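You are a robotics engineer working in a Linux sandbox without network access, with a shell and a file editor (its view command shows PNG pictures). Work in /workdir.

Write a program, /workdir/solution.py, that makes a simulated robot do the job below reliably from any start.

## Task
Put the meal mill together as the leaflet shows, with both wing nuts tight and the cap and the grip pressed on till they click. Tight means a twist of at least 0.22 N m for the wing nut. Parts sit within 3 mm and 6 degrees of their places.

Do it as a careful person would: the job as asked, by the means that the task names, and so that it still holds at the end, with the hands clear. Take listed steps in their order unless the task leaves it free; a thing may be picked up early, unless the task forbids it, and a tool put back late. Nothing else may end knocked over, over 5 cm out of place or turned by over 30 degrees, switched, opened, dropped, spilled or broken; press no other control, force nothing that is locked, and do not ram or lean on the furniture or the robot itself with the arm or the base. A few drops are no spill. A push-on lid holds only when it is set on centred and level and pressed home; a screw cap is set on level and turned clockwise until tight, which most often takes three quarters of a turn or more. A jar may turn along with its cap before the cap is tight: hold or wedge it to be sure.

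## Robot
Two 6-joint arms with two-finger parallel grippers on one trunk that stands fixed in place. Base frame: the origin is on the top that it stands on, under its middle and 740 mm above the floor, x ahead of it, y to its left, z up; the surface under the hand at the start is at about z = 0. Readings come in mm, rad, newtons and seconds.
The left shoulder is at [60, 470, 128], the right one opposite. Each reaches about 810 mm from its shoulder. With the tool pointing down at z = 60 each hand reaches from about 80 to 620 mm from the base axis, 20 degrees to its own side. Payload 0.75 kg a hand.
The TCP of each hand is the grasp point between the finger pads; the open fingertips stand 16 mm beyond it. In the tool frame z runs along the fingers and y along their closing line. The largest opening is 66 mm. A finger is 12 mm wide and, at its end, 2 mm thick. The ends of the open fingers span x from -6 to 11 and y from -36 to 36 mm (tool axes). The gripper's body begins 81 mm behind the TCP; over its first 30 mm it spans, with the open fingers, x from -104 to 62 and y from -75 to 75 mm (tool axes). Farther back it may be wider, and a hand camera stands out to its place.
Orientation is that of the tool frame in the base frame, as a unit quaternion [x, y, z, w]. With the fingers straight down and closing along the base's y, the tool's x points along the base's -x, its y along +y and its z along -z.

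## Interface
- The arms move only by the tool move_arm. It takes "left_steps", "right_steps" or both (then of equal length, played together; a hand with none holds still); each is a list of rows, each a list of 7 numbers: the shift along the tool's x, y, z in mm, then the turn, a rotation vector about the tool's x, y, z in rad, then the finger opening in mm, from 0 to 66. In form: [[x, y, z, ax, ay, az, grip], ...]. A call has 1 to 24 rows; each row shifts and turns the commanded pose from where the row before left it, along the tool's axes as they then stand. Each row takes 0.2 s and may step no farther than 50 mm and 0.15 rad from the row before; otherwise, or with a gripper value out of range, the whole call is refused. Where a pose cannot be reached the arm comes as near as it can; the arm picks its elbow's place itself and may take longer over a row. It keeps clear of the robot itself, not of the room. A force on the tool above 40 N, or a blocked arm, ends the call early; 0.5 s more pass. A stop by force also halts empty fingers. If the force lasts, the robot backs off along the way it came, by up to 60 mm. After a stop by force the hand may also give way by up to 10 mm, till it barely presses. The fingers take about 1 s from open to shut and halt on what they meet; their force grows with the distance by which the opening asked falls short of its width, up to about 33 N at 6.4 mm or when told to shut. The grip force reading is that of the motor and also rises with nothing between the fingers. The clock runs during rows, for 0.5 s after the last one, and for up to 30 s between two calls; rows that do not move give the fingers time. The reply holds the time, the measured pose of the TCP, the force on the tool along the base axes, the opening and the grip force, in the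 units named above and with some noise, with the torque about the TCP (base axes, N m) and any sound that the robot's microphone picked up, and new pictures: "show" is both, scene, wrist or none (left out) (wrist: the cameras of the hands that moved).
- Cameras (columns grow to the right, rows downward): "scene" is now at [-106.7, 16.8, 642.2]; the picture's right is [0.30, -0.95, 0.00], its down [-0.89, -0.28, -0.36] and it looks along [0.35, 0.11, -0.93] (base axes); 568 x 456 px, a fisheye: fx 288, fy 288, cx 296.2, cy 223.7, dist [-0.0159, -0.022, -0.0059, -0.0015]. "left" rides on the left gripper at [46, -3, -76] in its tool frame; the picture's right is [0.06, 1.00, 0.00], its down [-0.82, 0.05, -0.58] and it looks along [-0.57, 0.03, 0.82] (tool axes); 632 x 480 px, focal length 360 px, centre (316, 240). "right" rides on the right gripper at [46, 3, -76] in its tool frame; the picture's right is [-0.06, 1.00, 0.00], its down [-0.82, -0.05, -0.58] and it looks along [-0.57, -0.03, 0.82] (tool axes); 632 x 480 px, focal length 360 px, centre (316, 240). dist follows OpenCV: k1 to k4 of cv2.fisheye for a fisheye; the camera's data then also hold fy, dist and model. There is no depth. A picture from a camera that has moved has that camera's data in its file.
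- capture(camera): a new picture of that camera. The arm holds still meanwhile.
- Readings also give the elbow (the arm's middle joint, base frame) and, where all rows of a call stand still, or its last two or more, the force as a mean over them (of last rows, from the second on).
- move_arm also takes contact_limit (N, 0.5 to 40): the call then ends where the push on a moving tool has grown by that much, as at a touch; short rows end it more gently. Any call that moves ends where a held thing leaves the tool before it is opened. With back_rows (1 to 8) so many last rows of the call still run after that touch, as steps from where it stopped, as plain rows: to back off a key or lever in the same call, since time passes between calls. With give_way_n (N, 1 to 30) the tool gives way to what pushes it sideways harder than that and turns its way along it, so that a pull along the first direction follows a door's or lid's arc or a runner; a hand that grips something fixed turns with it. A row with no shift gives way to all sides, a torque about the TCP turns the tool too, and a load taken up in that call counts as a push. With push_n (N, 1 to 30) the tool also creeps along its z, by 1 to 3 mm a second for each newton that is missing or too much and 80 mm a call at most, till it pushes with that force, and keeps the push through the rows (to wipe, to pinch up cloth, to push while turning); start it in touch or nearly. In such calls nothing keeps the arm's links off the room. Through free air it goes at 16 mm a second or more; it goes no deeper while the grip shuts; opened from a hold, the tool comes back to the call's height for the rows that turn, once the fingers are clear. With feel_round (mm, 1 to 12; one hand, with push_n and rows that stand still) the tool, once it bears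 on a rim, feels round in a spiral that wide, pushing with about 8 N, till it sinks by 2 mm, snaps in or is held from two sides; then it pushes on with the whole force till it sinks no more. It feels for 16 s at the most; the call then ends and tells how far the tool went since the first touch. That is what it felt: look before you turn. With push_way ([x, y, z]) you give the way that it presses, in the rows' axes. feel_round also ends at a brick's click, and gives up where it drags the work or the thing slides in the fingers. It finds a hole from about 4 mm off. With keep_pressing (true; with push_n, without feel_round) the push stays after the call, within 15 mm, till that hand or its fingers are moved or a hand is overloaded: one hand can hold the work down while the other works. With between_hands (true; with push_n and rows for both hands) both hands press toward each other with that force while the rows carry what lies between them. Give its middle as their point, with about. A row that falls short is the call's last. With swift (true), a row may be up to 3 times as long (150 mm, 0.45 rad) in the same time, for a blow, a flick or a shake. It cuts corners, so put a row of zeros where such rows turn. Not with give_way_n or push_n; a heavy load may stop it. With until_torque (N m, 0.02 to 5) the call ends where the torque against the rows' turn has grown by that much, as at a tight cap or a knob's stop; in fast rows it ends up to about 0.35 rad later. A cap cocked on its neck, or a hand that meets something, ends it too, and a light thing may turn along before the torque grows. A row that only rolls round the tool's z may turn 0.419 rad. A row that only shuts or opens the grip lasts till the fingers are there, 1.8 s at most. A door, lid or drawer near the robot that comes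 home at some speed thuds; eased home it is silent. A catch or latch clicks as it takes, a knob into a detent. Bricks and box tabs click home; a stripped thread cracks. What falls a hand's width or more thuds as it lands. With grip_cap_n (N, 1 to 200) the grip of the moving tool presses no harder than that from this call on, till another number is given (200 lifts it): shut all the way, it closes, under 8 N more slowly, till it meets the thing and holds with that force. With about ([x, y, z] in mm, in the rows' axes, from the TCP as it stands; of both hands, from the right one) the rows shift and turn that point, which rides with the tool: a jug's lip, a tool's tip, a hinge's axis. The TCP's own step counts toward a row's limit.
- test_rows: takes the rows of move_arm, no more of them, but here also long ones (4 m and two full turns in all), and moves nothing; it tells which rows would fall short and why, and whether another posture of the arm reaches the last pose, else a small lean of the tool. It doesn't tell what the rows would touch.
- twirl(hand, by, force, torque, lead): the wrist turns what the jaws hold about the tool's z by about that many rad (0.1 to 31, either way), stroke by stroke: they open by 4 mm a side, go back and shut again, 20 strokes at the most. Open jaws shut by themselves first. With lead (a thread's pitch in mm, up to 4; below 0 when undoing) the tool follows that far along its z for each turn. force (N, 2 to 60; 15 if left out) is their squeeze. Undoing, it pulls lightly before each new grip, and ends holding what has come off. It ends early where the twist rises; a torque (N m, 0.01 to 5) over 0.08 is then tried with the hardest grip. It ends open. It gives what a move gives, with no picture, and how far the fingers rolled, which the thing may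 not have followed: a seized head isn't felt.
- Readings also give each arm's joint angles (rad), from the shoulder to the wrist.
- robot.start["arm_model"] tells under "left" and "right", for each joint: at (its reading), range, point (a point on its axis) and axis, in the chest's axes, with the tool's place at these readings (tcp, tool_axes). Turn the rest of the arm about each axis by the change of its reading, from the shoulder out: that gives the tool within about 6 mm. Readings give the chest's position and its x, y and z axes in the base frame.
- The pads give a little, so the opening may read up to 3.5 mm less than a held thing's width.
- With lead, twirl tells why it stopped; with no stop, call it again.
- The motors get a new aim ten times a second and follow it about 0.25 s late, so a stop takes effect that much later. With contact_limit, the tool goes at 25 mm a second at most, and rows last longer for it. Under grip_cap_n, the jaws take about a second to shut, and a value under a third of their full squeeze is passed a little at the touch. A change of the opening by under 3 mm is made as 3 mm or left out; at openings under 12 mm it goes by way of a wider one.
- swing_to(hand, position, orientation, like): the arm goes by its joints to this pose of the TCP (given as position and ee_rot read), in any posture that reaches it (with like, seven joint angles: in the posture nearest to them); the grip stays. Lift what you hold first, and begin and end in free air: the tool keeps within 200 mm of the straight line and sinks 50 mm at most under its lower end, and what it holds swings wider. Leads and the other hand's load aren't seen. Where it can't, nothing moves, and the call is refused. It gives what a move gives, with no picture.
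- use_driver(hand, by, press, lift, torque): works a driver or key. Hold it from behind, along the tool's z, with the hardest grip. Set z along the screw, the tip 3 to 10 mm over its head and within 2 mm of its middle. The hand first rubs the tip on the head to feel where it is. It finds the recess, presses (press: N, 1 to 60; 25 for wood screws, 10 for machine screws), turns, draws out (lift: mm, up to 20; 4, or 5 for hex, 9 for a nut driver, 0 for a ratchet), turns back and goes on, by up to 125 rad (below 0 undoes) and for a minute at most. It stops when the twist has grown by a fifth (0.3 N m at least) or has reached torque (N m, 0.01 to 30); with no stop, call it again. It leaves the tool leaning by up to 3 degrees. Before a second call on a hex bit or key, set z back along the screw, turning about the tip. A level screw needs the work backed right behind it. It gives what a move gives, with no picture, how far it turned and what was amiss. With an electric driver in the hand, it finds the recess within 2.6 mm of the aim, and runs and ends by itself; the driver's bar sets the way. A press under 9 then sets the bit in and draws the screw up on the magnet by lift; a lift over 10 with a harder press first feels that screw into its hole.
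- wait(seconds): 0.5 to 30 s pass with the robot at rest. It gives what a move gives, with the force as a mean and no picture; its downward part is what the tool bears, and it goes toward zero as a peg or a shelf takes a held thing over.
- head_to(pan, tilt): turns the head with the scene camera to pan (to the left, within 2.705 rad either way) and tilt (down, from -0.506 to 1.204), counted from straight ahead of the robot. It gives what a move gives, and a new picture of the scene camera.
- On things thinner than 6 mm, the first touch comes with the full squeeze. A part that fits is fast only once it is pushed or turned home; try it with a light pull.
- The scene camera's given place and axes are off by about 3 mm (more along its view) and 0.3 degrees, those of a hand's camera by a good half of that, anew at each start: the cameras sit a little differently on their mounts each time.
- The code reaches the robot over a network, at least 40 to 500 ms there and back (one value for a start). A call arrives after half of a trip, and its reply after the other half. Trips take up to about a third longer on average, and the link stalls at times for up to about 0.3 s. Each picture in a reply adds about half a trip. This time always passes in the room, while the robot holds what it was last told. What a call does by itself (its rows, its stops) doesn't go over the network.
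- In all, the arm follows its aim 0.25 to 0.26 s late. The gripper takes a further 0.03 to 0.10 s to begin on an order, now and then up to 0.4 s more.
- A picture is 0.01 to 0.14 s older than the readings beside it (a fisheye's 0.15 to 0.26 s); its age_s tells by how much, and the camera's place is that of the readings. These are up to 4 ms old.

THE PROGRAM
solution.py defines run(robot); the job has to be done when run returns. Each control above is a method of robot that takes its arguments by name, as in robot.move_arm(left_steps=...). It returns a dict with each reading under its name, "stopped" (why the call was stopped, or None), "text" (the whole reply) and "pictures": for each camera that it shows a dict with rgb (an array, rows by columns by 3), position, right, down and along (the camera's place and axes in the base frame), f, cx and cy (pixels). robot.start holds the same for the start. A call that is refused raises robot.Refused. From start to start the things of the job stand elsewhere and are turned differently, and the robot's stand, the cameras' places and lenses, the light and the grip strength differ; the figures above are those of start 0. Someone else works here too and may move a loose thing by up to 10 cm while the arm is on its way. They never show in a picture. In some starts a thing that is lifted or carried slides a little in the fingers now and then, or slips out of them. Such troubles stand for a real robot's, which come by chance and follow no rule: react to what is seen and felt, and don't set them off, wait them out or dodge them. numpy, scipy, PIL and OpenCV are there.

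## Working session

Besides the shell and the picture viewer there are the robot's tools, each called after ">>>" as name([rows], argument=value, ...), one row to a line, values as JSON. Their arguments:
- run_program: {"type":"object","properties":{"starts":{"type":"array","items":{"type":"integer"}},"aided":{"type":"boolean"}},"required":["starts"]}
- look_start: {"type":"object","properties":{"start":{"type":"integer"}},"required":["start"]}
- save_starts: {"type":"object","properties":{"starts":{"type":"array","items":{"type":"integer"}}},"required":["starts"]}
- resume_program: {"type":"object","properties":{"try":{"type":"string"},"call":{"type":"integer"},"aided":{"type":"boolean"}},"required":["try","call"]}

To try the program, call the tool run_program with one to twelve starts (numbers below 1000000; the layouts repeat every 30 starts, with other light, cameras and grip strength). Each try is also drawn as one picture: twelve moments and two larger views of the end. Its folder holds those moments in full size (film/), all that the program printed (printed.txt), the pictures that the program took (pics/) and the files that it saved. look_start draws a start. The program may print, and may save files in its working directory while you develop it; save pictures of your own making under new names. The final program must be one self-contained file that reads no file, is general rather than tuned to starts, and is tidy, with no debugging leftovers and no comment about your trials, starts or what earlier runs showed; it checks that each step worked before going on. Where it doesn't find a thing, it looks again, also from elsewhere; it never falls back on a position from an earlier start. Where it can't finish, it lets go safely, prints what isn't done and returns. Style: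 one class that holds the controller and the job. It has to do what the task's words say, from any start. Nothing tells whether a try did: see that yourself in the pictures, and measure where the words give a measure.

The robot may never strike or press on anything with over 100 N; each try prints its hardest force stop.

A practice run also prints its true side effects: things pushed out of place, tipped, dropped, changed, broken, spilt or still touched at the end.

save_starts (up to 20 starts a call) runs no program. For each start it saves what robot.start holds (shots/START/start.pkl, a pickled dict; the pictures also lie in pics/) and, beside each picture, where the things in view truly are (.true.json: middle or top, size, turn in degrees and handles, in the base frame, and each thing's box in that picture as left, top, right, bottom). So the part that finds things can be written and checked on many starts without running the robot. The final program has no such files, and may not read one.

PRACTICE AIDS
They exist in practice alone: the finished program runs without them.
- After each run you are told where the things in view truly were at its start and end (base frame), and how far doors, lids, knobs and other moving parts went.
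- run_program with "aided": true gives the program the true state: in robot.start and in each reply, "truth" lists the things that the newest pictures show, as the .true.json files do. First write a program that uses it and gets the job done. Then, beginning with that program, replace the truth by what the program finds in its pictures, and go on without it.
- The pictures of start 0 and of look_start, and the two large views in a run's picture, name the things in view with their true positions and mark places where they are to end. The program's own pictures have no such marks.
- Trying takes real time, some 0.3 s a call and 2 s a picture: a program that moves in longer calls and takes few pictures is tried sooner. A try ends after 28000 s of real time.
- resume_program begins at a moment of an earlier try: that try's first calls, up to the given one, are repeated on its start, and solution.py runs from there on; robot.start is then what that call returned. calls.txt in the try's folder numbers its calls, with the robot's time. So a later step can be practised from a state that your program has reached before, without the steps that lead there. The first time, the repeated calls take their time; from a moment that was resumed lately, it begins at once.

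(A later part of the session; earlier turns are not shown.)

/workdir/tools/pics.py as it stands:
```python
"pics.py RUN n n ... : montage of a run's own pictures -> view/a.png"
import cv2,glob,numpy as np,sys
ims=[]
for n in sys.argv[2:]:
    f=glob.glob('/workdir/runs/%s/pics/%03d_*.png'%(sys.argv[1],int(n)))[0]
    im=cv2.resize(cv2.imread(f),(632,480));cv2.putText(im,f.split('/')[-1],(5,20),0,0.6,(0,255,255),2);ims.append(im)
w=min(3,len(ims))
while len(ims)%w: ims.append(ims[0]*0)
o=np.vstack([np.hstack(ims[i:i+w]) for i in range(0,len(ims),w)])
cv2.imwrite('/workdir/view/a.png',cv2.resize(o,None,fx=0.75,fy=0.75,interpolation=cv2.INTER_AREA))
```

View /workdir/view/ends053.png

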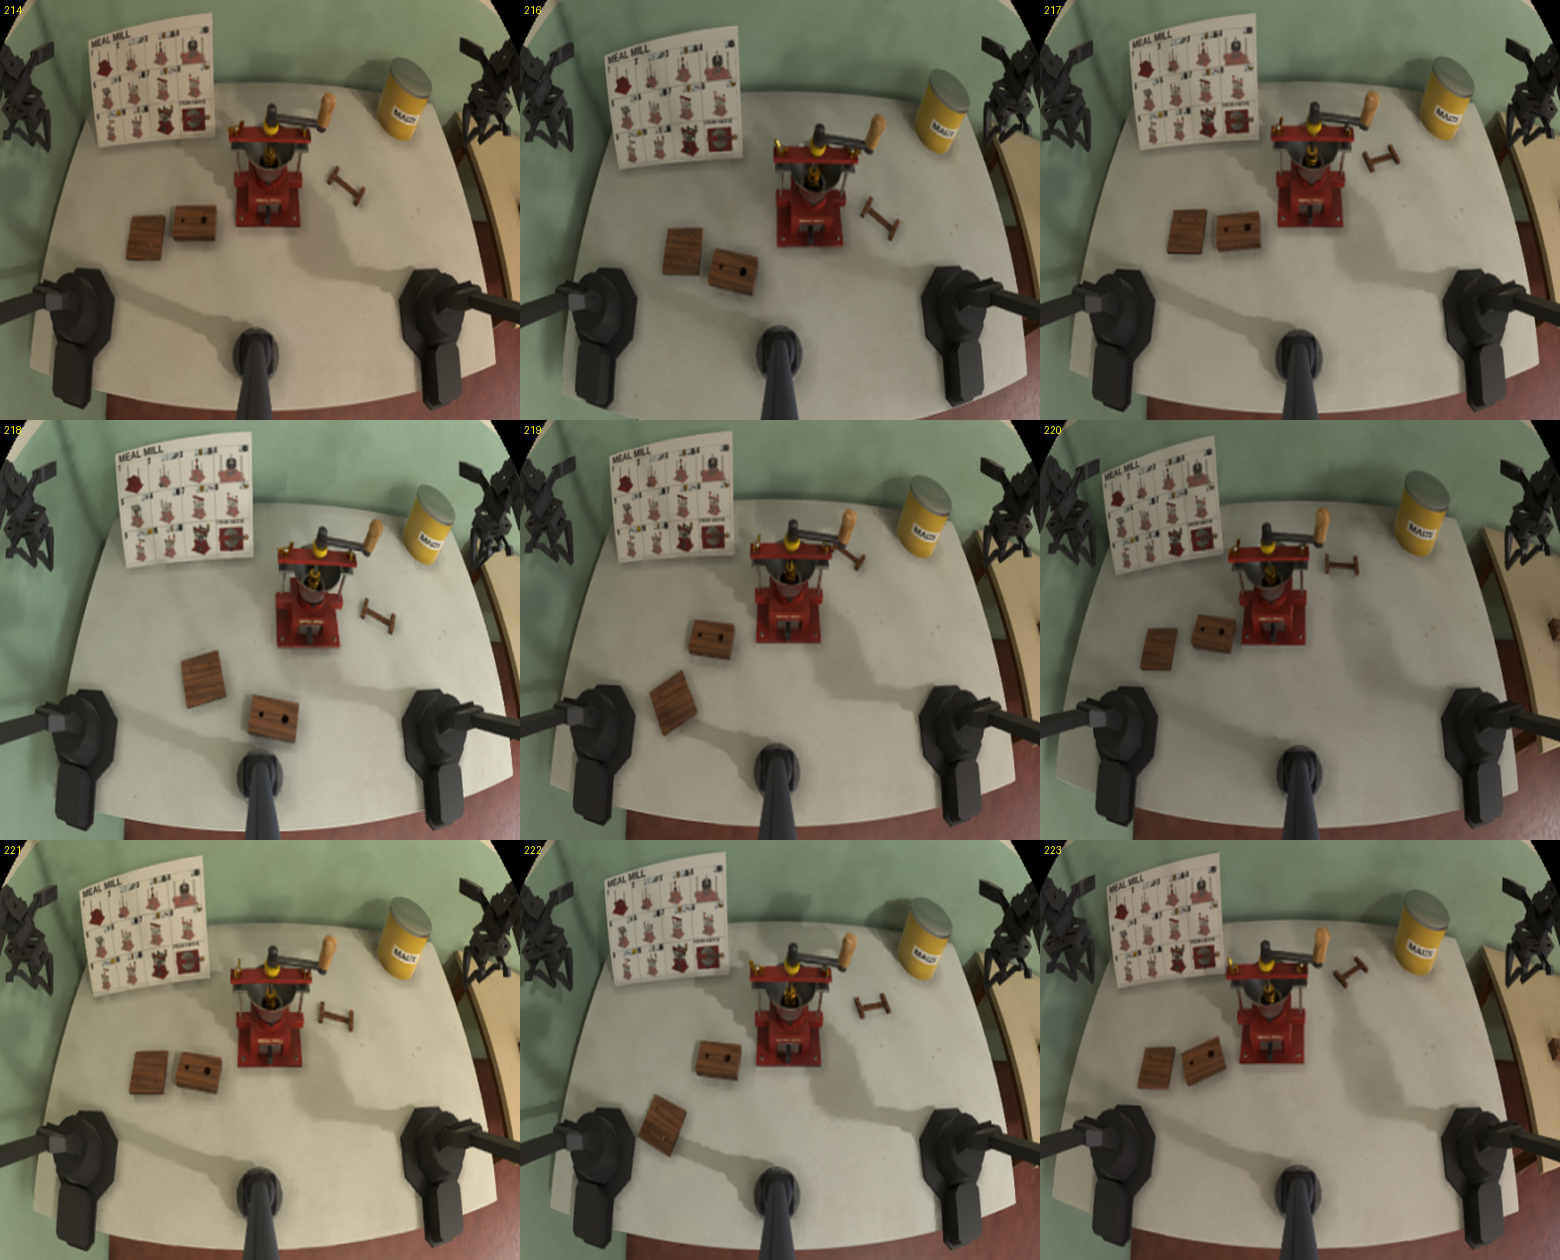

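```bash
cd /workdir; python /tmp/capt.py 053_start215 725 806; echo; cat tools/harness.py; cat cfg.json; grep -n "ring burr" -B2 -A10 src/b_parts.py | head -90
```

```text
340 (+6) 733.0 383_right [319, -470, 50] | 345 (+5) 739.3 388_right [294, -455, 64] | 350 (+5) 753.8 394_right [242, -14, 311] | 353 (+3) 764.8 397_right [238, -13, 140] | 360 (+7) 776.9 404_right [236, -12, 123] | 363 (+3) 781.1 407_right [199, -14, 149] | 364 (+1) 783.4 408_right [199, -15, 150] | 366 (+2) 789.0 411_right [133, -8, 270] | 369 (+3) 797.9 414_right [456, -244, 229] | 371 (+2) 803.5 416_right [111, -140, 225] | 
import sys,os
os.environ["OMP_NUM_THREADS"]=os.environ["OPENBLAS_NUM_THREADS"]="1"
sys.path[:0]=['/workdir','/workdir/tools']
from devjob import *
class Dev(Logged,Assembler): pass
def run(robot):
    cfg=json.load(open('/workdir/cfg.json'));first=0
    if cfg.get('raw'): return exec(open('/workdir/'+cfg['raw']).read(),{**globals(),'robot':robot})
    if cfg.get('fresh'):
        robot.start=robot.move_arm(left_steps=[[0]*6+[66]],right_steps=[[0]*6+[66]],show='both')
    if cfg.get('restore'): a=Dev.__new__(Dev);a.robot=robot
    else: a=Dev(robot)
    a.setup()
    try:
        if cfg.get('restore'):
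            a.restore(glob.glob('/workdir/runs/%s*'%cfg['restore'])[0]+'/ck_%s.pkl'%cfg.get('ck',cfg['first']));first=cfg['first']
        else:
            a.tag='prepare';a.prepare();a.check_truth();a.checkpoint('found');a.tag='room';cfg.get('no_room') or a.make_room()
        if cfg.get('pre'): exec(open('/workdir/'+cfg['pre']).read(),{**globals(),'a':a})
        for i,st in list(enumerate(STAGES))[first:cfg.get('last',99)]:
            if i in cfg.get('skip',()): continue
            a.checkpoint(i);a.tag=st.name;a.say('STAGE',i,st.name);a.robot.limit=a.robot.n+(600 if i in(10,11) else 400)
            if str(i) in cfg.get('hooks',{}): exec(open('/workdir/'+cfg['hooks'][str(i)]).read(),{**globals(),'a':a})
            try: a.fit_part(st)
            except Exception as e:
                import traceback;a.say('FAILED',i,st.name,e if type(e) is RuntimeError else 'CRASH '+traceback.format_exc()[-1200:])
                if not (cfg.get('go_on') and sum(t.seated for t in a.things)>i+1): break
        else:
            a.checkpoint(cfg.get('last',99))
            if 'last' not in cfg:
                a.robot.limit=a.robot.n+200;a.tag='square';a.say('STAGE square');a.square_crank();a.say('ALL DONE')
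        a.robot.limit=a.robot.n+200
        if cfg.get('post'): exec(open('/workdir/'+cfg['post']).read(),{**globals(),'a':a})
        a.clear_hands()
    except Exception:
        import traceback;a.say('CRASH',traceback.format_exc()[-1200:])
    finally:
        a.checkpoint('end')
{"fresh":1,"last":3}
102-        lathe(square(10.4, 0), (11.1, 0), (11.1, 32), square(10.4, 32), square(10.4, 0))], 4, (0, 90),
103-        [*pinches(23, [(0, 0, 19)], 8, STEEP_PITCHES, range(0, 90, 15)), *end_pinches(32, 3, range(-45, 45, 15))]),
104:    'ring burr': kind_of('dark', [
105-        lathe((23.3, 0), (28.75, 0), (28.75, 28), (23.3, 28), (23.3, 0), count=32),
106-        *both_ways(box(-4.5, 4.5, 28.4, 35.6, 8, 17.7))], 2, (0,),
107-        pinches(58, [(0, 0, 20), (0, 0, 16)], 8, STEEP_PITCHES, range(45, 136, 9))),
108-    'hopper': kind_of('steel', [
109-        lathe((31, 0), (32.6, 0), (32.6, 14.5), (57.8, 66), (55.5, 66), (29.9, 13.4), (23.3, 13), (23.3, 10), (31, 10),
110-              (31, 0), count=32),
111-        *both_ways(box(-12.8, 12.8, 56.5, 87.6, 60.2, 66), mouth(circle(5.05, 66), 0, POST))], 2,
112-        grips=WALL_PINCHES, painted=1),
113-    'spacer': kind_of('dark', [lathe((4.8, 0), (8.8, 0), (8.8, 20), (5.0, 20), (4.8, 0))], ROUND, (0, 90),
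114-                      [*round_pinches(18, 12, 6), *end_pinches(20, 1.5)]),
```

```bash
cd /workdir; python tools/pics.py 053_start215 388 397 404 407 408 411
```

```text
(no output)
```

View /workdir/view/a.png

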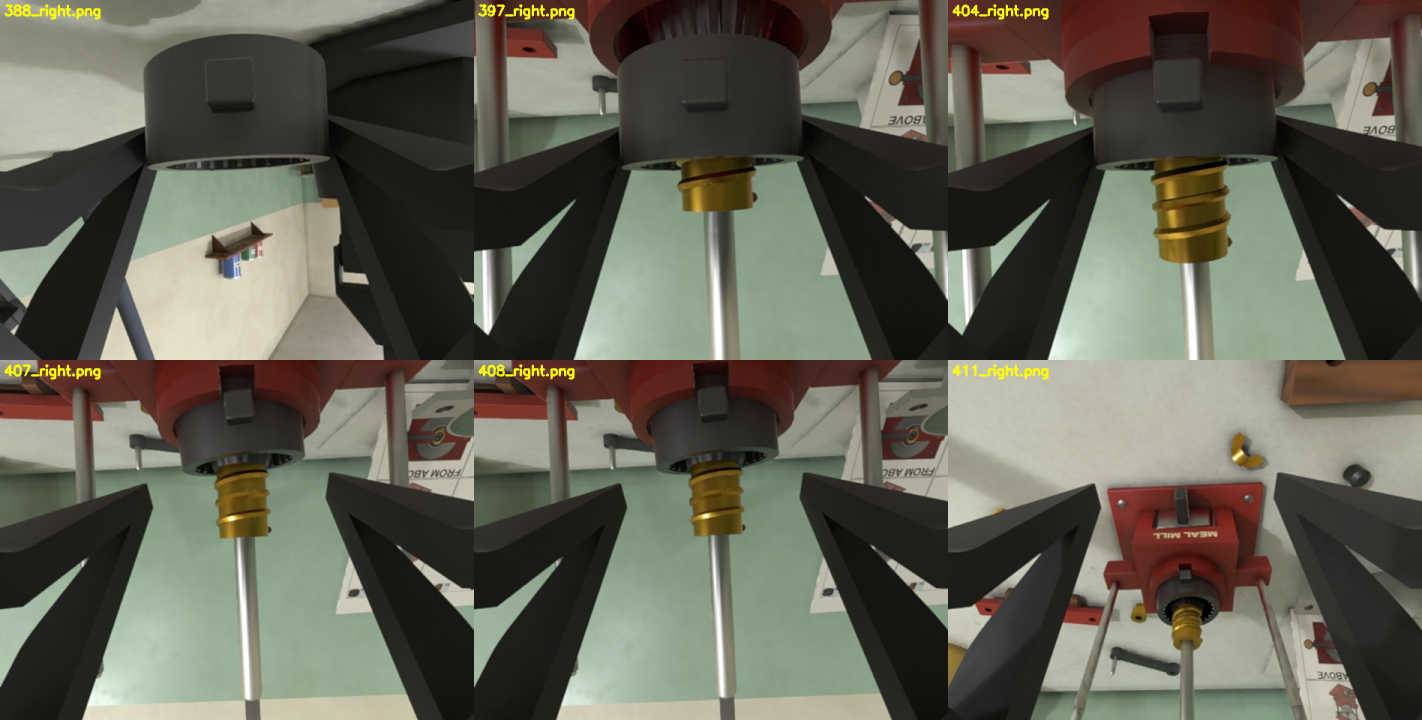

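```bash
cd /workdir; cat tools/devjob.py; ls -t ex | head -12; cat tools/lg.sh
```

```text
from dev import *
import io
NAME={'meal pan':'pan','mill shaft':'shaft','feed worm':'worm','crank grip':'grip','shaft cap':'cap'}
def truth_things(start):
    seen={}
    for c in ('scene','left','right'):
        for t in json.load(open(f'/workdir/shots/{start%30}/pics/000_{c}.true.json'))['things']: seen[(t['name'],tuple(t['centre']))]=t
    return list(seen.values())
def truth_pose(t):
    n=NAME.get(t['name'],t['name']);K=KINDS[n];c=np.array(t['centre'])
    yaw=radians(t['yaw'])+(pi/2 if n in('bridge','hopper') else 0)
    if t['tilt']<20: R=rz(yaw)
    elif t['tilt']>160: R=rz(yaw)@ry(pi)
    else: R=rz(yaw)@rx(radians(90 if n!='grip' else 87))@rz(-pi/2)
    return n,shift(*c)@R@shift(*-K.middle)
def new(n,T): return Record(name=n,kind=KINDS[n],pose=T,seated=False)
def keep_outs(M): return [new('leaflet',M),new('tin',M@shift(268,-490))]
def from_truth(L):
    out=[]
    for t in L:
        if t['name'] in('peg board','shaft block','bridge rest'): continue
        n,T=truth_pose(t);out.append(new(n,T))
        if n=='shaft': out.append(new('block',T@shift(30,0,-6)@rz(pi/2)))
        if n=='bridge': out.append(new('rest',T@shift(0,0,-12)))
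    return out
def start_no(): return int(os.getcwd().split('start')[-1].split('_')[0])
class Saver(pickle.Pickler):
    def persistent_id(self,o):
        if isinstance(o,Record):
            for n,k in KINDS.items():
                if k is o: return n
class Loader(pickle.Unpickler):
    def persistent_load(self,n): return KINDS[n]
def save(o,f):
    with open(f,'wb') as h: Saver(h).dump(o)
def load(f): return Loader(open(f,'rb')).load()
class Spy:
    "counts and logs the calls"
    def __init__(self,robot,job): self.r=robot;self.start=robot.start;self.Refused=robot.Refused;self.job=job;self.n=0;self.limit=1e9;self.truth=None;self.log=[];self.spent=0
    def __getattr__(self,name):
        f=getattr(self.r,name)
        def call(**k):
            if self.n>self.limit: self.limit+=60;raise RuntimeError('call limit')
            t=time.time();r=f(**k);self.spent+=time.time()-t;self.n+=1;self.last=r
            if r.get('truth'): self.truth=r['truth']
            if name not in('capture','test_rows'):
                self.log.append(dict(n=self.n,name=name,args=k,reply={a:b for a,b in r.items() if a not in('pictures','truth') and (a!='text' or r['stopped'] or r.get('heard'))},aim={h:a.aim for h,a in self.job.arms.items()},lag={h:a.lag for h,a in self.job.arms.items()},way={h:a.way for h,a in self.job.arms.items()}))
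                extra=[l for l in r['text'].split('\n') if any(w in l.lower() for w in('heard','click','snap','thud','sound','felt','feel','crack','as far as','twist','slid'))]
                if r['stopped'] or extra: self.job.say('   [%d %s] %s %s'%(self.n,name,r['stopped'],' | '.join(extra)[:400]))
            return r
        return call
class Logged:
    "keeps every view, with the things as they were believed, for later study"
    tag=''
    def setup(self):
        self.robot=Spy(self.robot,self);self.views=[];self.t0=time.time();self.out=open('log.txt','w')
    def say(self,*a): print(*a,file=self.out,flush=True)
    def look(self,camera):
        v=super().look(camera);r=self.robot.last
        v.rgb=r['pictures'][camera]['rgb'];v.tag=self.tag;v.truth=r.get('truth');v.n=self.robot.n;v.pose0=v.pose;v.table=self.table_colour[camera]
        v.before=[(t.name,t.pose,t.seated) for t in self.things];self.pending=getattr(self,'pending',[])+[v]
        if self.tag=='prepare': self.flush()
        return v
    def flush(self,keep=False):
        os.makedirs('v',exist_ok=True)
        for v in getattr(self,'pending',[]):
            d={k:x for k,x in vars(v).items() if k not in('image','edges','clear','colours','rgb','open')};d['after']=[(t.name,t.pose,t.seated) for t in self.things]
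            d['png']=cv2.imencode('.png',v.rgb)[1];pickle.dump(d,open('v/%04d.pkl'%v.n,'wb'));del v.rgb
        self.pending=[]
    def report(self,what,thing,ref):
        e=step_of(inv(ref)@thing.pose);e[:3]=ref[:3,:3]@e[:3];e[3:]=np.degrees(ref[:3,:3]@e[3:])
        V=[v.n for v in getattr(self,'pending',[])];self.flush()
        self.say('  %4d %-22s d=%s r=%s fit %.2f sc %.2f open %s %s'%(self.robot.n,what,e[:3].round(1),e[3:].round(1),getattr(thing,'fit',0),getattr(thing,'score',0),[round(a.opening,1) for a in self.arms.values()],V or ''))
    def true(self,names):
        T=getattr(self.robot,'truth',None)
        if isinstance(T,dict): T=T['things']
        if isinstance(T,list): self.say('      TRUE',' ; '.join('%s %s y%d t%d'%(t['name'],np.round(t['centre']).astype(int),t['yaw'],t['tilt']) for t in T if NAME.get(t['name'],t['name']) in names and t['centre'][2]>24))
    def survey(self,views):
        V=super().survey(views)
        if not hasattr(self,'views_n'): self.views_n=[v.n for v in V];self.view_poses=[v.pose for v in V];self.say('misfit',len(self.misfit),np.sqrt((self.misfit**2).mean(0)),'views',len(V))
        self.flush();return V
    def check_truth(self):
        import find_test;self.found=[];bad,sc,ex=find_test.check(self,'start%d'%start_no());self.say('FOUND bad',bad,'missing',self.missing())
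    def search(self,name,everywhere):
        self.say('  SEARCH',name,everywhere);super().search(name,everywhere);self.flush();self.say('   got',[(t.name,middle_of(t).round(),round(float(t.score),2)) for t in self.all_named(name) if not t.seated],'missing',self.missing())
    def misplaced(self):
        r=super().misplaced();self.say('  misplaced',[t.name for t in r]);return r
    def peek(self,hand,thing):
        if self.robot.start.get('truth'): self.true((thing.name,'crank'))
    def sight(self,hand,*a,**k):
        V=super().sight(hand,*a,**k);T=self.turning_parts()
        self.say('      views',[(round(float(np.degrees(np.arctan2(*v.pose[1::-1,2])))),round(float(np.degrees(np.arcsin(-v.pose[2,2]))))) for v in V],'shaft lean %s yaw %.0f'%(np.degrees(T[0].pose[:2,2]).round(1),np.degrees(np.arctan2(*T[0].pose[1::-1,0]))%90) if T else '','trim',step_of(self.arms[hand].trim)[:3].round(1));return V
    def screw(self,thing,most):
        r=super().screw(thing,most);self.true((thing.name,'bridge'));self.say('  tight',r,'most',most);return r
    def shove(self,thing):
        b=middle_of(thing);super().shove(thing);self.say('  SHOVE',thing.name,b.round(),middle_of(thing).round())
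    def check_pan(self):
        self.say('  CHECK PAN');super().check_pan();self.true(('pan',))
    def recover(self,thing):
        self.say('  RECOVER',thing.name);r=super().recover(thing);self.say('  recovered',r);return r
    def put_away(self,move):
        self.say('  PUT AWAY');return super().put_away(move)
    def insert(self,step,move):
        r=super().insert(step,move);self.true((step.name,'shaft','crank'));return r
    def inspect(self,thing):
        b=thing.pose;n=thing.name;r=super().inspect(thing);self.report('inspect %s%s'%(n,'' if r else ' NO '+thing.name),thing,b);return r
    def plan(self,thing,step=None,without=()):
        t=time.time();m=super().plan(thing,step,without)
        if len(without): return m
        self.say('  plan',thing.name,'NONE' if m is None else '%s pitch %d final %s moves %d drop %.0f to %s'%(m.hand,round(np.degrees(np.arctan2(-m.grip.pose[2,0],-m.grip.pose[2,2]))),m.final,m.moves,m.drop,m.goal[:3,3].round()),'%.1fs'%(time.time()-t));return m
    def travel(self,hand,goal,*a,**k):
        r=super().travel(hand,goal,*a,**k)
        if not r: self.say('  travel failed',hand,np.round(goal,2))
        return r
    def checkpoint(self,name):
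        self.flush();d={k:v for k,v in vars(self).items() if k not in('robot','views','out','pending','reply','t0','found')}
        save(dict(state=d,n=self.robot.n),f'ck_{name}.pkl');pickle.dump(self.robot.log,open('calls.pkl','wb'))
        self.say('CHECKPOINT',name,'call',self.robot.n,'real %.0f (robot %.0f) clock %.0f'%(time.time()-self.t0,self.robot.spent,self.reply['clock']))
    def restore(self,f):
        D=load(f);self.floor=0.0;vars(self).update(D['state']);self.robot.n=D['n'];self.reply=self.robot.start
def load_view(run,n):
    if not os.path.isdir(run): run=glob.glob(f'/workdir/runs/{run}*')[0]
    v=Record(**pickle.load(open(f'{run}/v/{n:04d}.pkl','rb')));v.rgb=cv2.imdecode(v.png,1)
    v.image=cv2.GaussianBlur(100*v.rgb.astype(np.uint16),(0,0),0.7);v.clear=np.ones(v.image.shape[:2],np.uint8)
    if v.table.max()<300: v.table=v.table*100
    for s in v.screens: v.clear*=1-silhouette(v,s)
    v.edges=edge_map(v.image)*v.clear[...,None];v.colours=colour_maps(v.image,v.clear,v.table);return v
nut_exp.py
probe_body.py
collect.py
raw.py
pre.py
post.py
#!/bin/bash
# lg.sh run from-pattern max-lines
d=/workdir/runs/$1; [ -d $d ] || d=$(ls -d /workdir/runs/${1:-*}* | tail -1)
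sed -E 's/ +/ /g; s/\[ /[/g; s/ \]/]/g; s/-0\. /0 /g; s/\. / /g; s/\.\]/]/g; s/ open \[[^]]*\]//; s/ fit 0.00 sc 0.00//; s/ sc [0-9.]+//' $d/log.txt | sed -n "/${2:-.}/,\$p" | awk '/travel failed|as far as/{n++; if(n>4) next} {print}' | cut -c1-${W:-150} | head -n ${3:-70}; tail -n 6 $d/printed.txt | cut -c1-200
```

```bash
cd /workdir; cat src/c_see.py
```

```text
# -------------------------------------------------------------------------- pictures
# A view keeps its layers as small integers: the image in hundredths of a grey level, and
# its edges and colours in 255ths.

DIM = 4000.0


def camera_pose(picture):
    pose = shift(*picture['position'])
    pose[:3, :3] = Rotation.from_matrix(np.c_[picture['right'], picture['down'], picture['along']]).as_matrix()
    return pose


def project(view, points):
    """The pixels of points that are given in the camera's frame."""
    if view.dist is None:
        return points[..., :2] / points[..., 2:] * view.focal + view.centre
    angle = np.arctan2(norm(points[..., :2], axis=-1, keepdims=True), points[..., 2:])
    radius = angle * np.polyval([*view.dist[::-1], 1], angle**2)
    return unit(points[..., :2]) * radius * view.focal + view.centre


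def pixels_of(view, points):
    return project(view, placed(inv(view.pose), points))


def ground(view, pixels, z=0.0):
    """Where the rays through some pixels meet the level z."""
    flat = (np.asarray(pixels, float) - view.centre) / view.focal
    if view.dist is not None:
        angle = radius = norm(flat, axis=-1, keepdims=True)
        for _ in range(8):
            angle = np.minimum(radius / np.polyval([*view.dist[::-1], 1], angle**2), 1.5)
        flat = unit(flat) * np.tan(angle)
    rays = np.concatenate([flat, np.ones_like(flat[..., :1])], -1) @ view.pose[:3, :3].T
    return view.pose[:3, 3] + rays * (z - view.pose[2, 3]) / np.minimum(rays[..., 2:], -1e-6)


def in_picture(view, pixels, border=4):
    size = np.array(view.image.shape[1::-1])
    return ((pixels >= border) & (pixels < size - border - 1)).all(-1)


def facing(mesh, pose):
    """The triangles that face the camera, of a mesh posed in the camera's frame."""
    triangles = placed(pose, mesh.corners)[mesh.triangles]
    a, b, c = triangles.transpose(1, 0, 2)
    return triangles[((np.cross(b - a, c - a) * a).sum(1) < 0) & (triangles[..., 2].min(1) > 1)]


def hidden(points, triangles):
    """Which points lie behind any of the triangles, both in the camera's frame."""
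    out = np.zeros(len(points), bool)
    if not len(points):
        return out
    spots, flat = points[:, :2] / points[:, 2:], triangles[..., :2] / triangles[..., 2:]
    near = ((flat.max(1) > spots.min(0)) & (flat.min(1) < spots.max(0))).all(1)
    flat, depths = flat[near], triangles[near, :, 2]
    low, high, x, y = flat.min(1), flat.max(1), spots[:, :1], spots[:, 1:]
    i, j = np.nonzero((x > low[:, 0]) & (x < high[:, 0]) & (y > low[:, 1]) & (y < high[:, 1]))
    d = flat[j] - spots[i, None]
    share = d[:, [1, 2, 0], 0] * d[:, [2, 0, 1], 1] - d[:, [1, 2, 0], 1] * d[:, [2, 0, 1], 0]
    share /= share.sum(1, keepdims=True) - 1e-18
    depth = 1 / ((share / depths[j]).sum(1) + 1e-12)
    out[i[(share.min(1) >= 0) & (depth < points[i, 2] - 0.7)]] = True
    return out


def outline(view, mesh, pose, screens=(), spacing=3.0):
    """Points along the edges that a camera sees of a mesh, with their pixels and normals."""
    seen = inv(view.pose) @ pose
    starts, ends = placed(seen, mesh.corners)[mesh.edges.T]
    front = (mesh.normals @ seen[:3, :3].T * starts[:, None]).sum(2) < 0
    shown = (front[:, 0] != front[:, 1]) | (mesh.sharp & front.all(1))
    edge = np.nonzero(shown & (starts[:, 2] > 5) & (ends[:, 2] > 5))[0]
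    lengths = norm(project(view, starts[edge]) - project(view, ends[edge]), axis=1).clip(1e-6, 900)
    marks = np.arange(spacing / 2, lengths.sum(), spacing)
    which = np.searchsorted(lengths.cumsum(), marks)
    edge, share = edge[which], 1 - (lengths.cumsum()[which] - marks) / lengths[which]
    points = starts[edge] + (ends - starts)[edge] * share[:, None]
    bare = ~hidden(points, facing(mesh, seen))
    keep = np.nonzero(bare & in_picture(view, project(view, points)))[0]
    if screens:
        keep = keep[~hidden(points[keep], np.concatenate(screens))]
    edge, share, points = edge[keep], share[keep], points[keep]
    pixels = project(view, points)
    along = unit(project(view, points + 0.1 * unit(ends - starts)[edge]) - pixels)
    return Record(points=placed(inv(seen), points), pixels=pixels, edge=edge, share=share,
                  outward=unit(mesh.normals[edge].sum(1)), normals=along[:, ::-1] * (-1, 1),
                  shown=len(keep) / max(1, bare.sum()))


def find_edges(view, line, reach):
    """For each point of an outline the likeliest edge across it, and that edge's weight."""
    steps = np.arange(-reach - 1, reach + 1.01, 0.5)
    across = line.pixels[:, None] + steps[:, None] * line.normals[:, None]
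    along = (line.normals[:, ::-1] * (1, -1))[:, None]
    colours = sum(cv2.remap(view.image, (across + k * along).astype(np.float32), None, cv2.INTER_LINEAR,
                            borderMode=cv2.BORDER_REPLICATE) / np.float32(3) for k in (-1.5, 0, 1.5))
    slope = 100 * norm(colours[:, 2:] - colours[:, :-2], axis=2) / (colours[:, 1:-1].mean(2) + DIM)
    before, here, after, steps = slope[:, :-2], slope[:, 1:-1], slope[:, 2:], steps[2:-2]
    merit = (here >= before) * (here > after) * np.sqrt(here) * np.exp(-0.5 * (steps / (0.6 * reach)) ** 2)
    best = np.arange(len(merit)), merit.argmax(1)
    curve = np.minimum(before[best] - 2 * here[best] + after[best], -1e-6)
    offset = np.clip(steps[best[1]] + 0.25 * (before[best] - after[best]) / curve, -reach, reach)
    weight = np.clip((here[best] - 2.5) / 8, 0, 1) * (merit[best] > 0)
    return line.pixels + offset[:, None] * line.normals, weight


def loose(item, sigma, pivot=None, anchor=None):
    """Lets refine move a thing or a view away from anchor: sigma holds for the axes of the frame pivot."""
    pivot = shift(*item.pose[:3, 3]) if pivot is None else pivot
    rest = inv(pivot) @ (item.pose if anchor is None else anchor)
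    return Record(item=item, pivot=pivot, rest=rest, step=step_of(inv(pivot) @ item.pose @ inv(rest)),
                  sigma=np.maximum(sigma, 1e-6))


def refine(views, things, freedoms, reaches=(6, 4, 3, 2, 2), screens=(), focus=None, search=0):
    """Moves the loose things and views till the things' outlines lie on the pictures' edges.

    Edges near the point focus count most. With search, each outline is first sought as a
    whole within so many pixels. Each thing is left with its count of outline points and
    the share of them that fit.
    """
    prior = np.concatenate([free.sigma for free in freedoms]) ** -2.0
    for whole, reach in [(True, search)] * (search > 0) + [(False, reach) for reach in reaches]:
        matches = []
        for view in views:
            faces = [(t, facing(t.kind.mesh, inv(view.pose) @ t.pose)) for t in (*things, *screens)]
            for thing in things:
                covers = [f for t, f in faces if t is not thing]
                line = outline(view, thing.kind.mesh, thing.pose, [*view.screens, *covers],
                               max(3.0, 1.4 * scale_at(view, thing.pose[:3, 3])))
                if whole:
                    offset, score = best_shift(view, thing.kind, thing.pose, reach, covers)
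                    matches.append((view, thing, line, line.pixels + offset, np.full(len(line.pixels), score)))
                elif len(line.points):
                    matches.append((view, thing, line, *find_edges(view, line, reach)))
        scale = max(0.5, reach / 4)
        for _ in range(3):
            for thing in things:
                thing.count = thing.hits = 0
            normal, pull = np.diag(prior), prior * np.concatenate([free.step for free in freedoms])
            for view, thing, line, goal, weight in matches:
                world = placed(thing.pose, line.points)
                miss = ((pixels_of(view, world + np.r_[np.zeros((1, 3)), 0.01 * np.eye(3)][:, None]) - goal)
                        * line.normals).sum(2)
                miss, slope = miss[0], (miss[1:] - miss[0]).T / 0.01
                jacobian = np.zeros((len(miss), len(freedoms), 6))
                for i, free in enumerate(freedoms):
                    if free.item is thing or free.item is view:
                        push = slope @ free.pivot[:3, :3] * (1 if free.item is thing else -1)
                        lever = placed(inv(free.pivot), world) - free.step[:3]
                        jacobian[:, i] = np.c_[push, np.cross(lever, push)]
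                jacobian = jacobian.reshape(len(miss), len(prior))
                trust = weight / (1 + (miss / scale) ** 2) ** 2 / (3 * scale**2)
                if focus is not None:
                    trust /= 1 + (norm(world - focus, axis=1) / 60) ** 2
                # Blur makes a thing look a little thicker or thinner, which tells nothing of its place.
                swell = (slope * (line.outward @ thing.pose[:3, :3].T)).sum(1)
                weighted = trust[:, None] * (jacobian - np.outer(swell, (trust * swell) @ jacobian)
                                             / (trust @ swell**2 + 0.12**-2))
                normal += weighted.T @ jacobian
                pull += weighted.T @ miss
                thing.count += len(miss)
                thing.hits += weight[abs(miss) < 0.9].sum()
            for free, change in zip(freedoms, np.linalg.solve(normal, pull).reshape(-1, 6)):
                free.step = free.step - change
                free.item.pose = free.pivot @ nudge(free.step) @ free.rest
    for thing in things:
        thing.fit = thing.hits / max(thing.count, 20)


WAYS_IN = (((6, 4, 3, 2), 0), ((20, 14, 10, 7, 5, 3, 2), 0), ((7, 5, 3, 2), 22))


def improve(views, thing, sigma, pivot, hops, screens=()):
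    """Refits a thing from each of some hops away, to get it off edges that are not its own.

    A hop is a step in the frame pivot, or an angle about the thing's own axis.
    """
    first, best = thing.pose, Record(merit=-np.inf)
    for number, hop in enumerate([None] * len(WAYS_IN) + hops):
        if hop is None:
            thing.pose = first
        else:
            thing.pose = pivot @ nudge(hop) @ inv(pivot) @ best.pose if np.ndim(hop) else best.pose @ rz(hop)
        reaches, search = WAYS_IN[number] if hop is None else ((9, 5, 3, 2), 0)
        refine(views, [thing], [loose(thing, sigma, pivot, first)], reaches, screens, search=search)
        count = count if number else thing.count
        moved = placed(thing.pose, thing.kind.mesh.corners) - placed(first, thing.kind.mesh.corners)
        merit = 2 * thing.hits / (thing.count + count + 20) - 0.002 * norm(moved, axis=1).mean()
        if merit > best.merit + 0.01:
            best = Record(**{**vars(thing), 'merit': merit})
    thing.pose, thing.fit, thing.hits, thing.count = best.pose, best.fit, best.hits, best.count


def find_slid(views, load, pinch, sigma, screens):
    """Moves a load to where it has slid or swung in the fingers, if that fits better. Returns whether it does."""
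    slid = Record(**vars(load))
    starts = [pinch @ shift(z=z) @ ry(tilt) @ inv(pinch) @ load.pose
              for z in (-5, 0, 5) for tilt in np.linspace(-0.6, 0.6, 13)]
    locate(views, slid, starts, 8, (3, 3, 3, 0.05, 0.05, 0.05), level=False, keep=5)
    improve(views, slid, sigma, pinch, hops_for(load.kind, (4, 0.06)), screens)
    better = slid.hits / (slid.count + load.count + 20) > load.hits / (2 * load.count + 20) + 0.03
    if better:
        load.pose, load.fit = slid.pose, slid.fit
    return better


def hops_for(kind, *steps):
    """Hops both ways along (axis, size) steps, and turns for a kind that is not round."""
    turns = [] if kind.order == ROUND else np.array([13, 8, 4]) / max(kind.radius, 30)
    return [sign * hop for hop in (*(np.eye(6)[axis] * size for axis, size in steps), *turns) for sign in (1, -1)]


def edge_map(image):
    """For each pixel the direction of its edge, as a vector of twice the angle."""
    gx, gy = (cv2.Sobel(image, cv2.CV_32F, *way) / 8 for way in ((1, 0), (0, 1)))
    xx, xy, yy = (gx * gx).sum(2), (gx * gy).sum(2), (gy * gy).sum(2)
    strength = np.clip((100 * np.sqrt(xx + yy) / (image.mean(2, np.float32) + DIM) - 2.5) / 10, 0, 1)
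    weight = 255 * strength / (np.hypot(xx - yy, 2 * xy) + 0.01)
    return cv2.GaussianBlur(np.dstack([(xx - yy) * weight, 2 * xy * weight]), (0, 0), 0.8).round().astype(np.int16)


def silhouette(view, triangles):
    """The mask that some triangles, in the camera's frame, cover in the picture."""
    mask = np.zeros(view.image.shape[:2], np.uint8)
    for corners in np.round(project(view, triangles).clip(-2000, 2000) * 16).astype(np.int32):
        cv2.fillConvexPoly(mask, corners, 1, shift=4)
    return mask


def shift_scores(view, kind, pose, reach, covers=()):
    """How well a thing at this pose matches the picture, for each shift of up to reach pixels.

    The match counts the edges and, for a kind that has a colour, how that fills it.
    """
    line = outline(view, kind.mesh, pose, [*view.screens, *covers], spacing=2.0)
    if len(line.pixels) < 12:
        return np.zeros((2 * reach + 1,) * 2, np.float32)
    spots = np.round(line.pixels).astype(int)
    low, size = spots.min(0) - 4, np.ptp(spots, axis=0) + 9
    nx, ny = line.normals.T
    pattern = np.zeros((size[1], size[0], 3), np.float32)
    np.add.at(pattern, tuple((spots - low).T[::-1]), np.c_[nx * nx - ny * ny, 2 * nx * ny, 0 * nx] / len(nx))

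    def window(layer, grow):
        return cv2.warpAffine(layer, np.c_[np.eye(2), grow - low], tuple(map(int, size + 2 * grow)))

    layers = np.dstack([window(view.edges, reach), window(view.colours.get(kind.colour, view.clear), reach)])
    if kind.colour:
        mask, clear = window(silhouette(view, facing(kind.paint, inv(view.pose) @ pose)), 0), window(view.clear, 0)
        inside = cv2.erode(mask, np.ones((3, 3))) * clear
        around = (cv2.dilate(mask, np.ones((7, 7))) - mask) * clear
        pattern[..., 2] = inside / (inside.sum() + 1) - around / (around.sum() + 1)
        pattern *= np.float32([0.62, 0.62, 0.38])
    return cv2.matchTemplate(layers / np.float32(255), pattern, cv2.TM_CCORR) * min(1.0, line.shown / 0.6) ** 0.5


def best_shift(view, kind, pose, reach, covers=()):
    """The shift in pixels at which a thing at this pose matches the picture best, and how well."""
    scores = shift_scores(view, kind, pose, reach, covers)
    y, x = np.unravel_index(scores.argmax(), scores.shape)
    return np.array([x - reach, y - reach], float) * scores.any(), max(0.0, scores[y, x])


def best_offset(views, thing, screens):
    """The shift in space, of up to some 10 mm, by which a thing suits all the views best."""
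    offsets, middle = np.array(list(product(np.arange(-9, 9.1, 0.75), repeat=3))), middle_of(thing)
    merit = -0.002 * (offsets**2).sum(1)
    for view in views:
        covers = [facing(screen.kind.mesh, inv(view.pose) @ screen.pose) for screen in screens]
        moves = np.round(pixels_of(view, middle + offsets) - pixels_of(view, middle)).astype(int)
        reach = int(abs(moves).max())
        merit += shift_scores(view, thing.kind, thing.pose, reach, covers)[tuple((moves + reach).T[::-1])]
    return shift(*offsets[merit.argmax()])


def above(values, limit, softness=0.08):
    return np.clip((values - limit) / softness + 0.5, 0, 1)


def colour_maps(image, clear, table):
    """How well each pixel matches each of the things' colours, judged against the table's."""
    colour = (image + np.float32(300)) / np.float32(table + 300)
    value = colour.max(2)
    coarse = cv2.resize(np.where(clear > 0, value, 1), None, fx=0.1, fy=0.1, interpolation=cv2.INTER_AREA)
    value /= cv2.resize(percentile_filter(coarse, 70, 21).clip(0.6, 1.5), value.shape[::-1])
    green, blue = colour[..., 1] / colour[..., 0], colour[..., 2] / colour[..., 1]
    grey = above(green + 0.35 * (0.38 - value).clip(0), 0.87) * above(blue, 0.82)
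    warm = above(green, 0.56) * above(0.9, green)
    maps = {'dark': grey * above(0.58, value, 0.25), 'steel': grey * above(0.86, value, 0.2),
            'gold': above(green, 0.56) * above(0.6, blue, 0.14), 'red': above(0.56, green),
            'wood': warm * above(blue, 0.54) * above(0.84, blue) * above(value, 0.58, 0.2),
            'brown': warm * above(blue, 0.66) * above(0.8, value, 0.2)}
    return {name: (255 * match * clear).astype(np.uint8) for name, match in maps.items()}


def scale_at(view, point):
    """Pixels per mm."""
    return view.focal / norm(point - view.pose[:3, 3])


def middle_of(thing):
    return placed(thing.pose, thing.kind.middle)


def match(views, kind, pose, reach=0):
    """How well a thing at this pose suits the views, from 0 to about 1."""
    return np.mean([best_shift(view, kind, pose, reach)[1] for view in views])


def agreement(view, mesh, pose):
    """How much of a mesh's outline at this pose the picture bears out, less how much it does not."""
    line = outline(view, mesh, pose, view.screens, 2.0)
    (nx, ny), (x, y) = line.normals.T, np.round(line.pixels).astype(int).T
    return ((view.edges[y, x] / 255 * np.c_[nx * nx - ny * ny, 2 * nx * ny]).sum(1).clip(-0.1, 0.35) - 0.03).sum()


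def best_turn(views, thing):
    """Turns a thing about its own axis to where its lugs, ears or corners suit the views best."""
    kind = thing.kind
    poses = thing.pose @ rz(np.arange(0, 2 * pi / kind.order, min(0.1, 2.0 / kind.radius)))
    thing.pose = max(poses, key=lambda pose: sum(agreement(view, kind.mesh, pose) for view in views))


def locate(views, thing, starts, reach, sigma, level=True, keep=2, slack=0.0):
    """Tries a thing near each of the start poses and leaves it where it suits the views best.

    From a start it may shift by reach mm: on its level, or else across the first view.
    The other views may be out by about slack mm; they are returned as they then stand.
    """
    view, kind, trials = views[0], thing.kind, []
    for pose in starts:
        middle = placed(pose, kind.middle)
        scale = scale_at(view, middle)
        offset, score = best_shift(view, kind, pose, int(reach * scale))
        moved = (ground(view, pixels_of(view, middle) + offset, middle[2]) - middle if level
                 else view.pose[:3, :2] @ offset / scale)
        trials.append((score, shift(*moved) @ pose))
    results, axes = [], []
    for _, pose in sorted(trials, key=lambda trial: -trial[0]):
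        alike = [axis @ pose[:3, 2] for axis in axes if abs(axis[2] - pose[2, 2]) < 0.5]
        if sum(same > 0 for same in alike) >= keep or len(alike) > keep:
            continue
        thing.pose, seen = pose, [view, *(Record(**vars(other)) for other in views[1:])]
        axes.append(pose[:3, 2])
        eased = [loose(other, (slack, slack, slack, 0, 0, 0)) for other in seen[1:] if slack]
        refine(seen, [thing], [loose(thing, sigma, shift(*middle_of(thing))), *eased], (6, 4, 3, 2),
               search=int(4 * slack * scale))
        strain = sum(norm(free.step) ** 2 for free in eased) / (30 * slack**2 + 1e-9)
        results.append((np.sqrt(match(seen, kind, thing.pose) * thing.fit) / (1 + strain), thing.fit, thing.pose, seen))
    thing.score, thing.fit, thing.pose, seen = max(results, key=lambda result: result[0])
    return seen


def resting_poses(kind, x, y, z=0.0, step=20, rests=None):
    """The ways that a thing can rest with its middle over a spot, in turns of step degrees."""
    poses = []
    for rest in rests or kind.rests:
        span = 360 // kind.order if abs(rest[2, 2]) > 0.9 else 360
        poses += [shift(x, y, z) @ rz(radians(yaw)) @ rest for yaw in range(0, span, step)]
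    return poses


def leaning_poses(thing, rises=(6, 12, 20)):
    """A thing's pose, and those in which it leans on something with one side."""
    middle, corners, poses = shift(*middle_of(thing)), thing.kind.mesh.corners, [thing.pose]
    for rise, heading in product(rises, radians(np.arange(0, 360, 45))):
        pose = middle @ rz(heading) @ ry(rise / (2 * thing.kind.radius)) @ rz(-heading) @ inv(middle) @ thing.pose
        poses.append(shift(z=placed(thing.pose, corners)[:, 2].min() - placed(pose, corners)[:, 2].min()) @ pose)
    return poses


def propped_poses(kind, x, y):
    """The poses, with the middle over a spot, in which a thing lies steeply tilted on another one."""
    tilts = [rz(heading) @ ry(tilt) @ rz(-heading)
             for tilt, heading in product(radians([13, 24, 35]), radians(np.arange(0, 360, 45)))]
    poses = [rz(yaw) @ tilt @ shift(*-kind.middle)
             for yaw, tilt in product(radians(np.arange(0, 360 / kind.order, 12)), tilts)]
    return [shift(x, y, 2 - placed(pose, kind.mesh.corners)[:, 2].min()) @ pose for pose in poses]


CELL = 3.0


def sample(view, layer, points):
    """The values of a layer of the picture at a grid of points; 0 outside of it."""
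    seen = placed(inv(view.pose), points)
    return cv2.remap(np.float32(layer), np.float32(project(view, seen)), None, cv2.INTER_LINEAR) * (seen[..., 2] > 1)


def cover(view, thing, level=-1.0):
    """Where a thing, or what it has above a level, shows in a picture, with a small margin."""
    triangles = facing(thing.kind.mesh, inv(view.pose) @ thing.pose)
    triangles = triangles[placed(view.pose, triangles)[..., 2].max(1) > level]
    return cv2.dilate(silhouette(view, triangles), np.ones((7, 7))) > 0


def explain(view, thing):
    """Takes a known thing's edges and its colour out of a picture."""
    view.edges[cover(view, thing, 10)] = 0
    whole = cover(view, thing)
    for colour in ('dark', 'steel') if thing.kind.colour in ('dark', 'steel') else (thing.kind.colour,):
        view.colours[colour][whole] = 0


def colour_vote(views, colour, points):
    """For a grid of points, the share of the views that show a colour there."""
    total, weights = 0.0, 0.1
    for view in views:
        rays = view.pose[:3, 3] - points
        weight = (unit(rays)[..., 2] - 0.4).clip(0, 1) * (400 / norm(rays, axis=-1)) ** 2
        total = total + weight * sample(view, view.colours[colour] * view.open, points) / 255
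        weights = weights + weight * sample(view, view.open, points)
    return (total / weights).astype(np.float32)


def footprint(kind, pose):
    """A pattern of cells around a thing's middle: what it covers from above, less a band around that."""
    half = int(kind.radius / CELL) + 4
    mask = np.zeros((2 * half + 1,) * 2, np.uint8)
    corners = (placed(pose, kind.mesh.corners) - placed(pose, kind.middle))[:, 1::-1] / CELL + half
    for triangle in np.round(corners * 16).astype(np.int32)[kind.mesh.triangles]:
        cv2.fillConvexPoly(mask, triangle, 1, shift=4)
    band = cv2.dilate(mask, np.ones((7, 7))) - cv2.dilate(mask, np.ones((3, 3)))
    return (mask / mask.sum() - 0.7 * band / band.sum()).astype(np.float32)


def likely_spots(kind, votes, cells, count):
    """The points at which a kind's footprint, as it could rest, suits any of the votes best."""
    best = np.max([cv2.filter2D(vote, -1, footprint(kind, pose), borderType=cv2.BORDER_CONSTANT)
                   for pose in resting_poses(kind, 0, 0, step=15) for vote in votes], axis=0)
    found = []
    while len(found) < count and best.max() > 0.12:
        at = np.unravel_index(best.argmax(), best.shape)
        found.append(np.append(cells[at], placed(kind.rests[0], kind.middle)[2]))
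        best[norm(cells - cells[at], axis=-1) < 12 + kind.radius / 2] = 0
    return found
```

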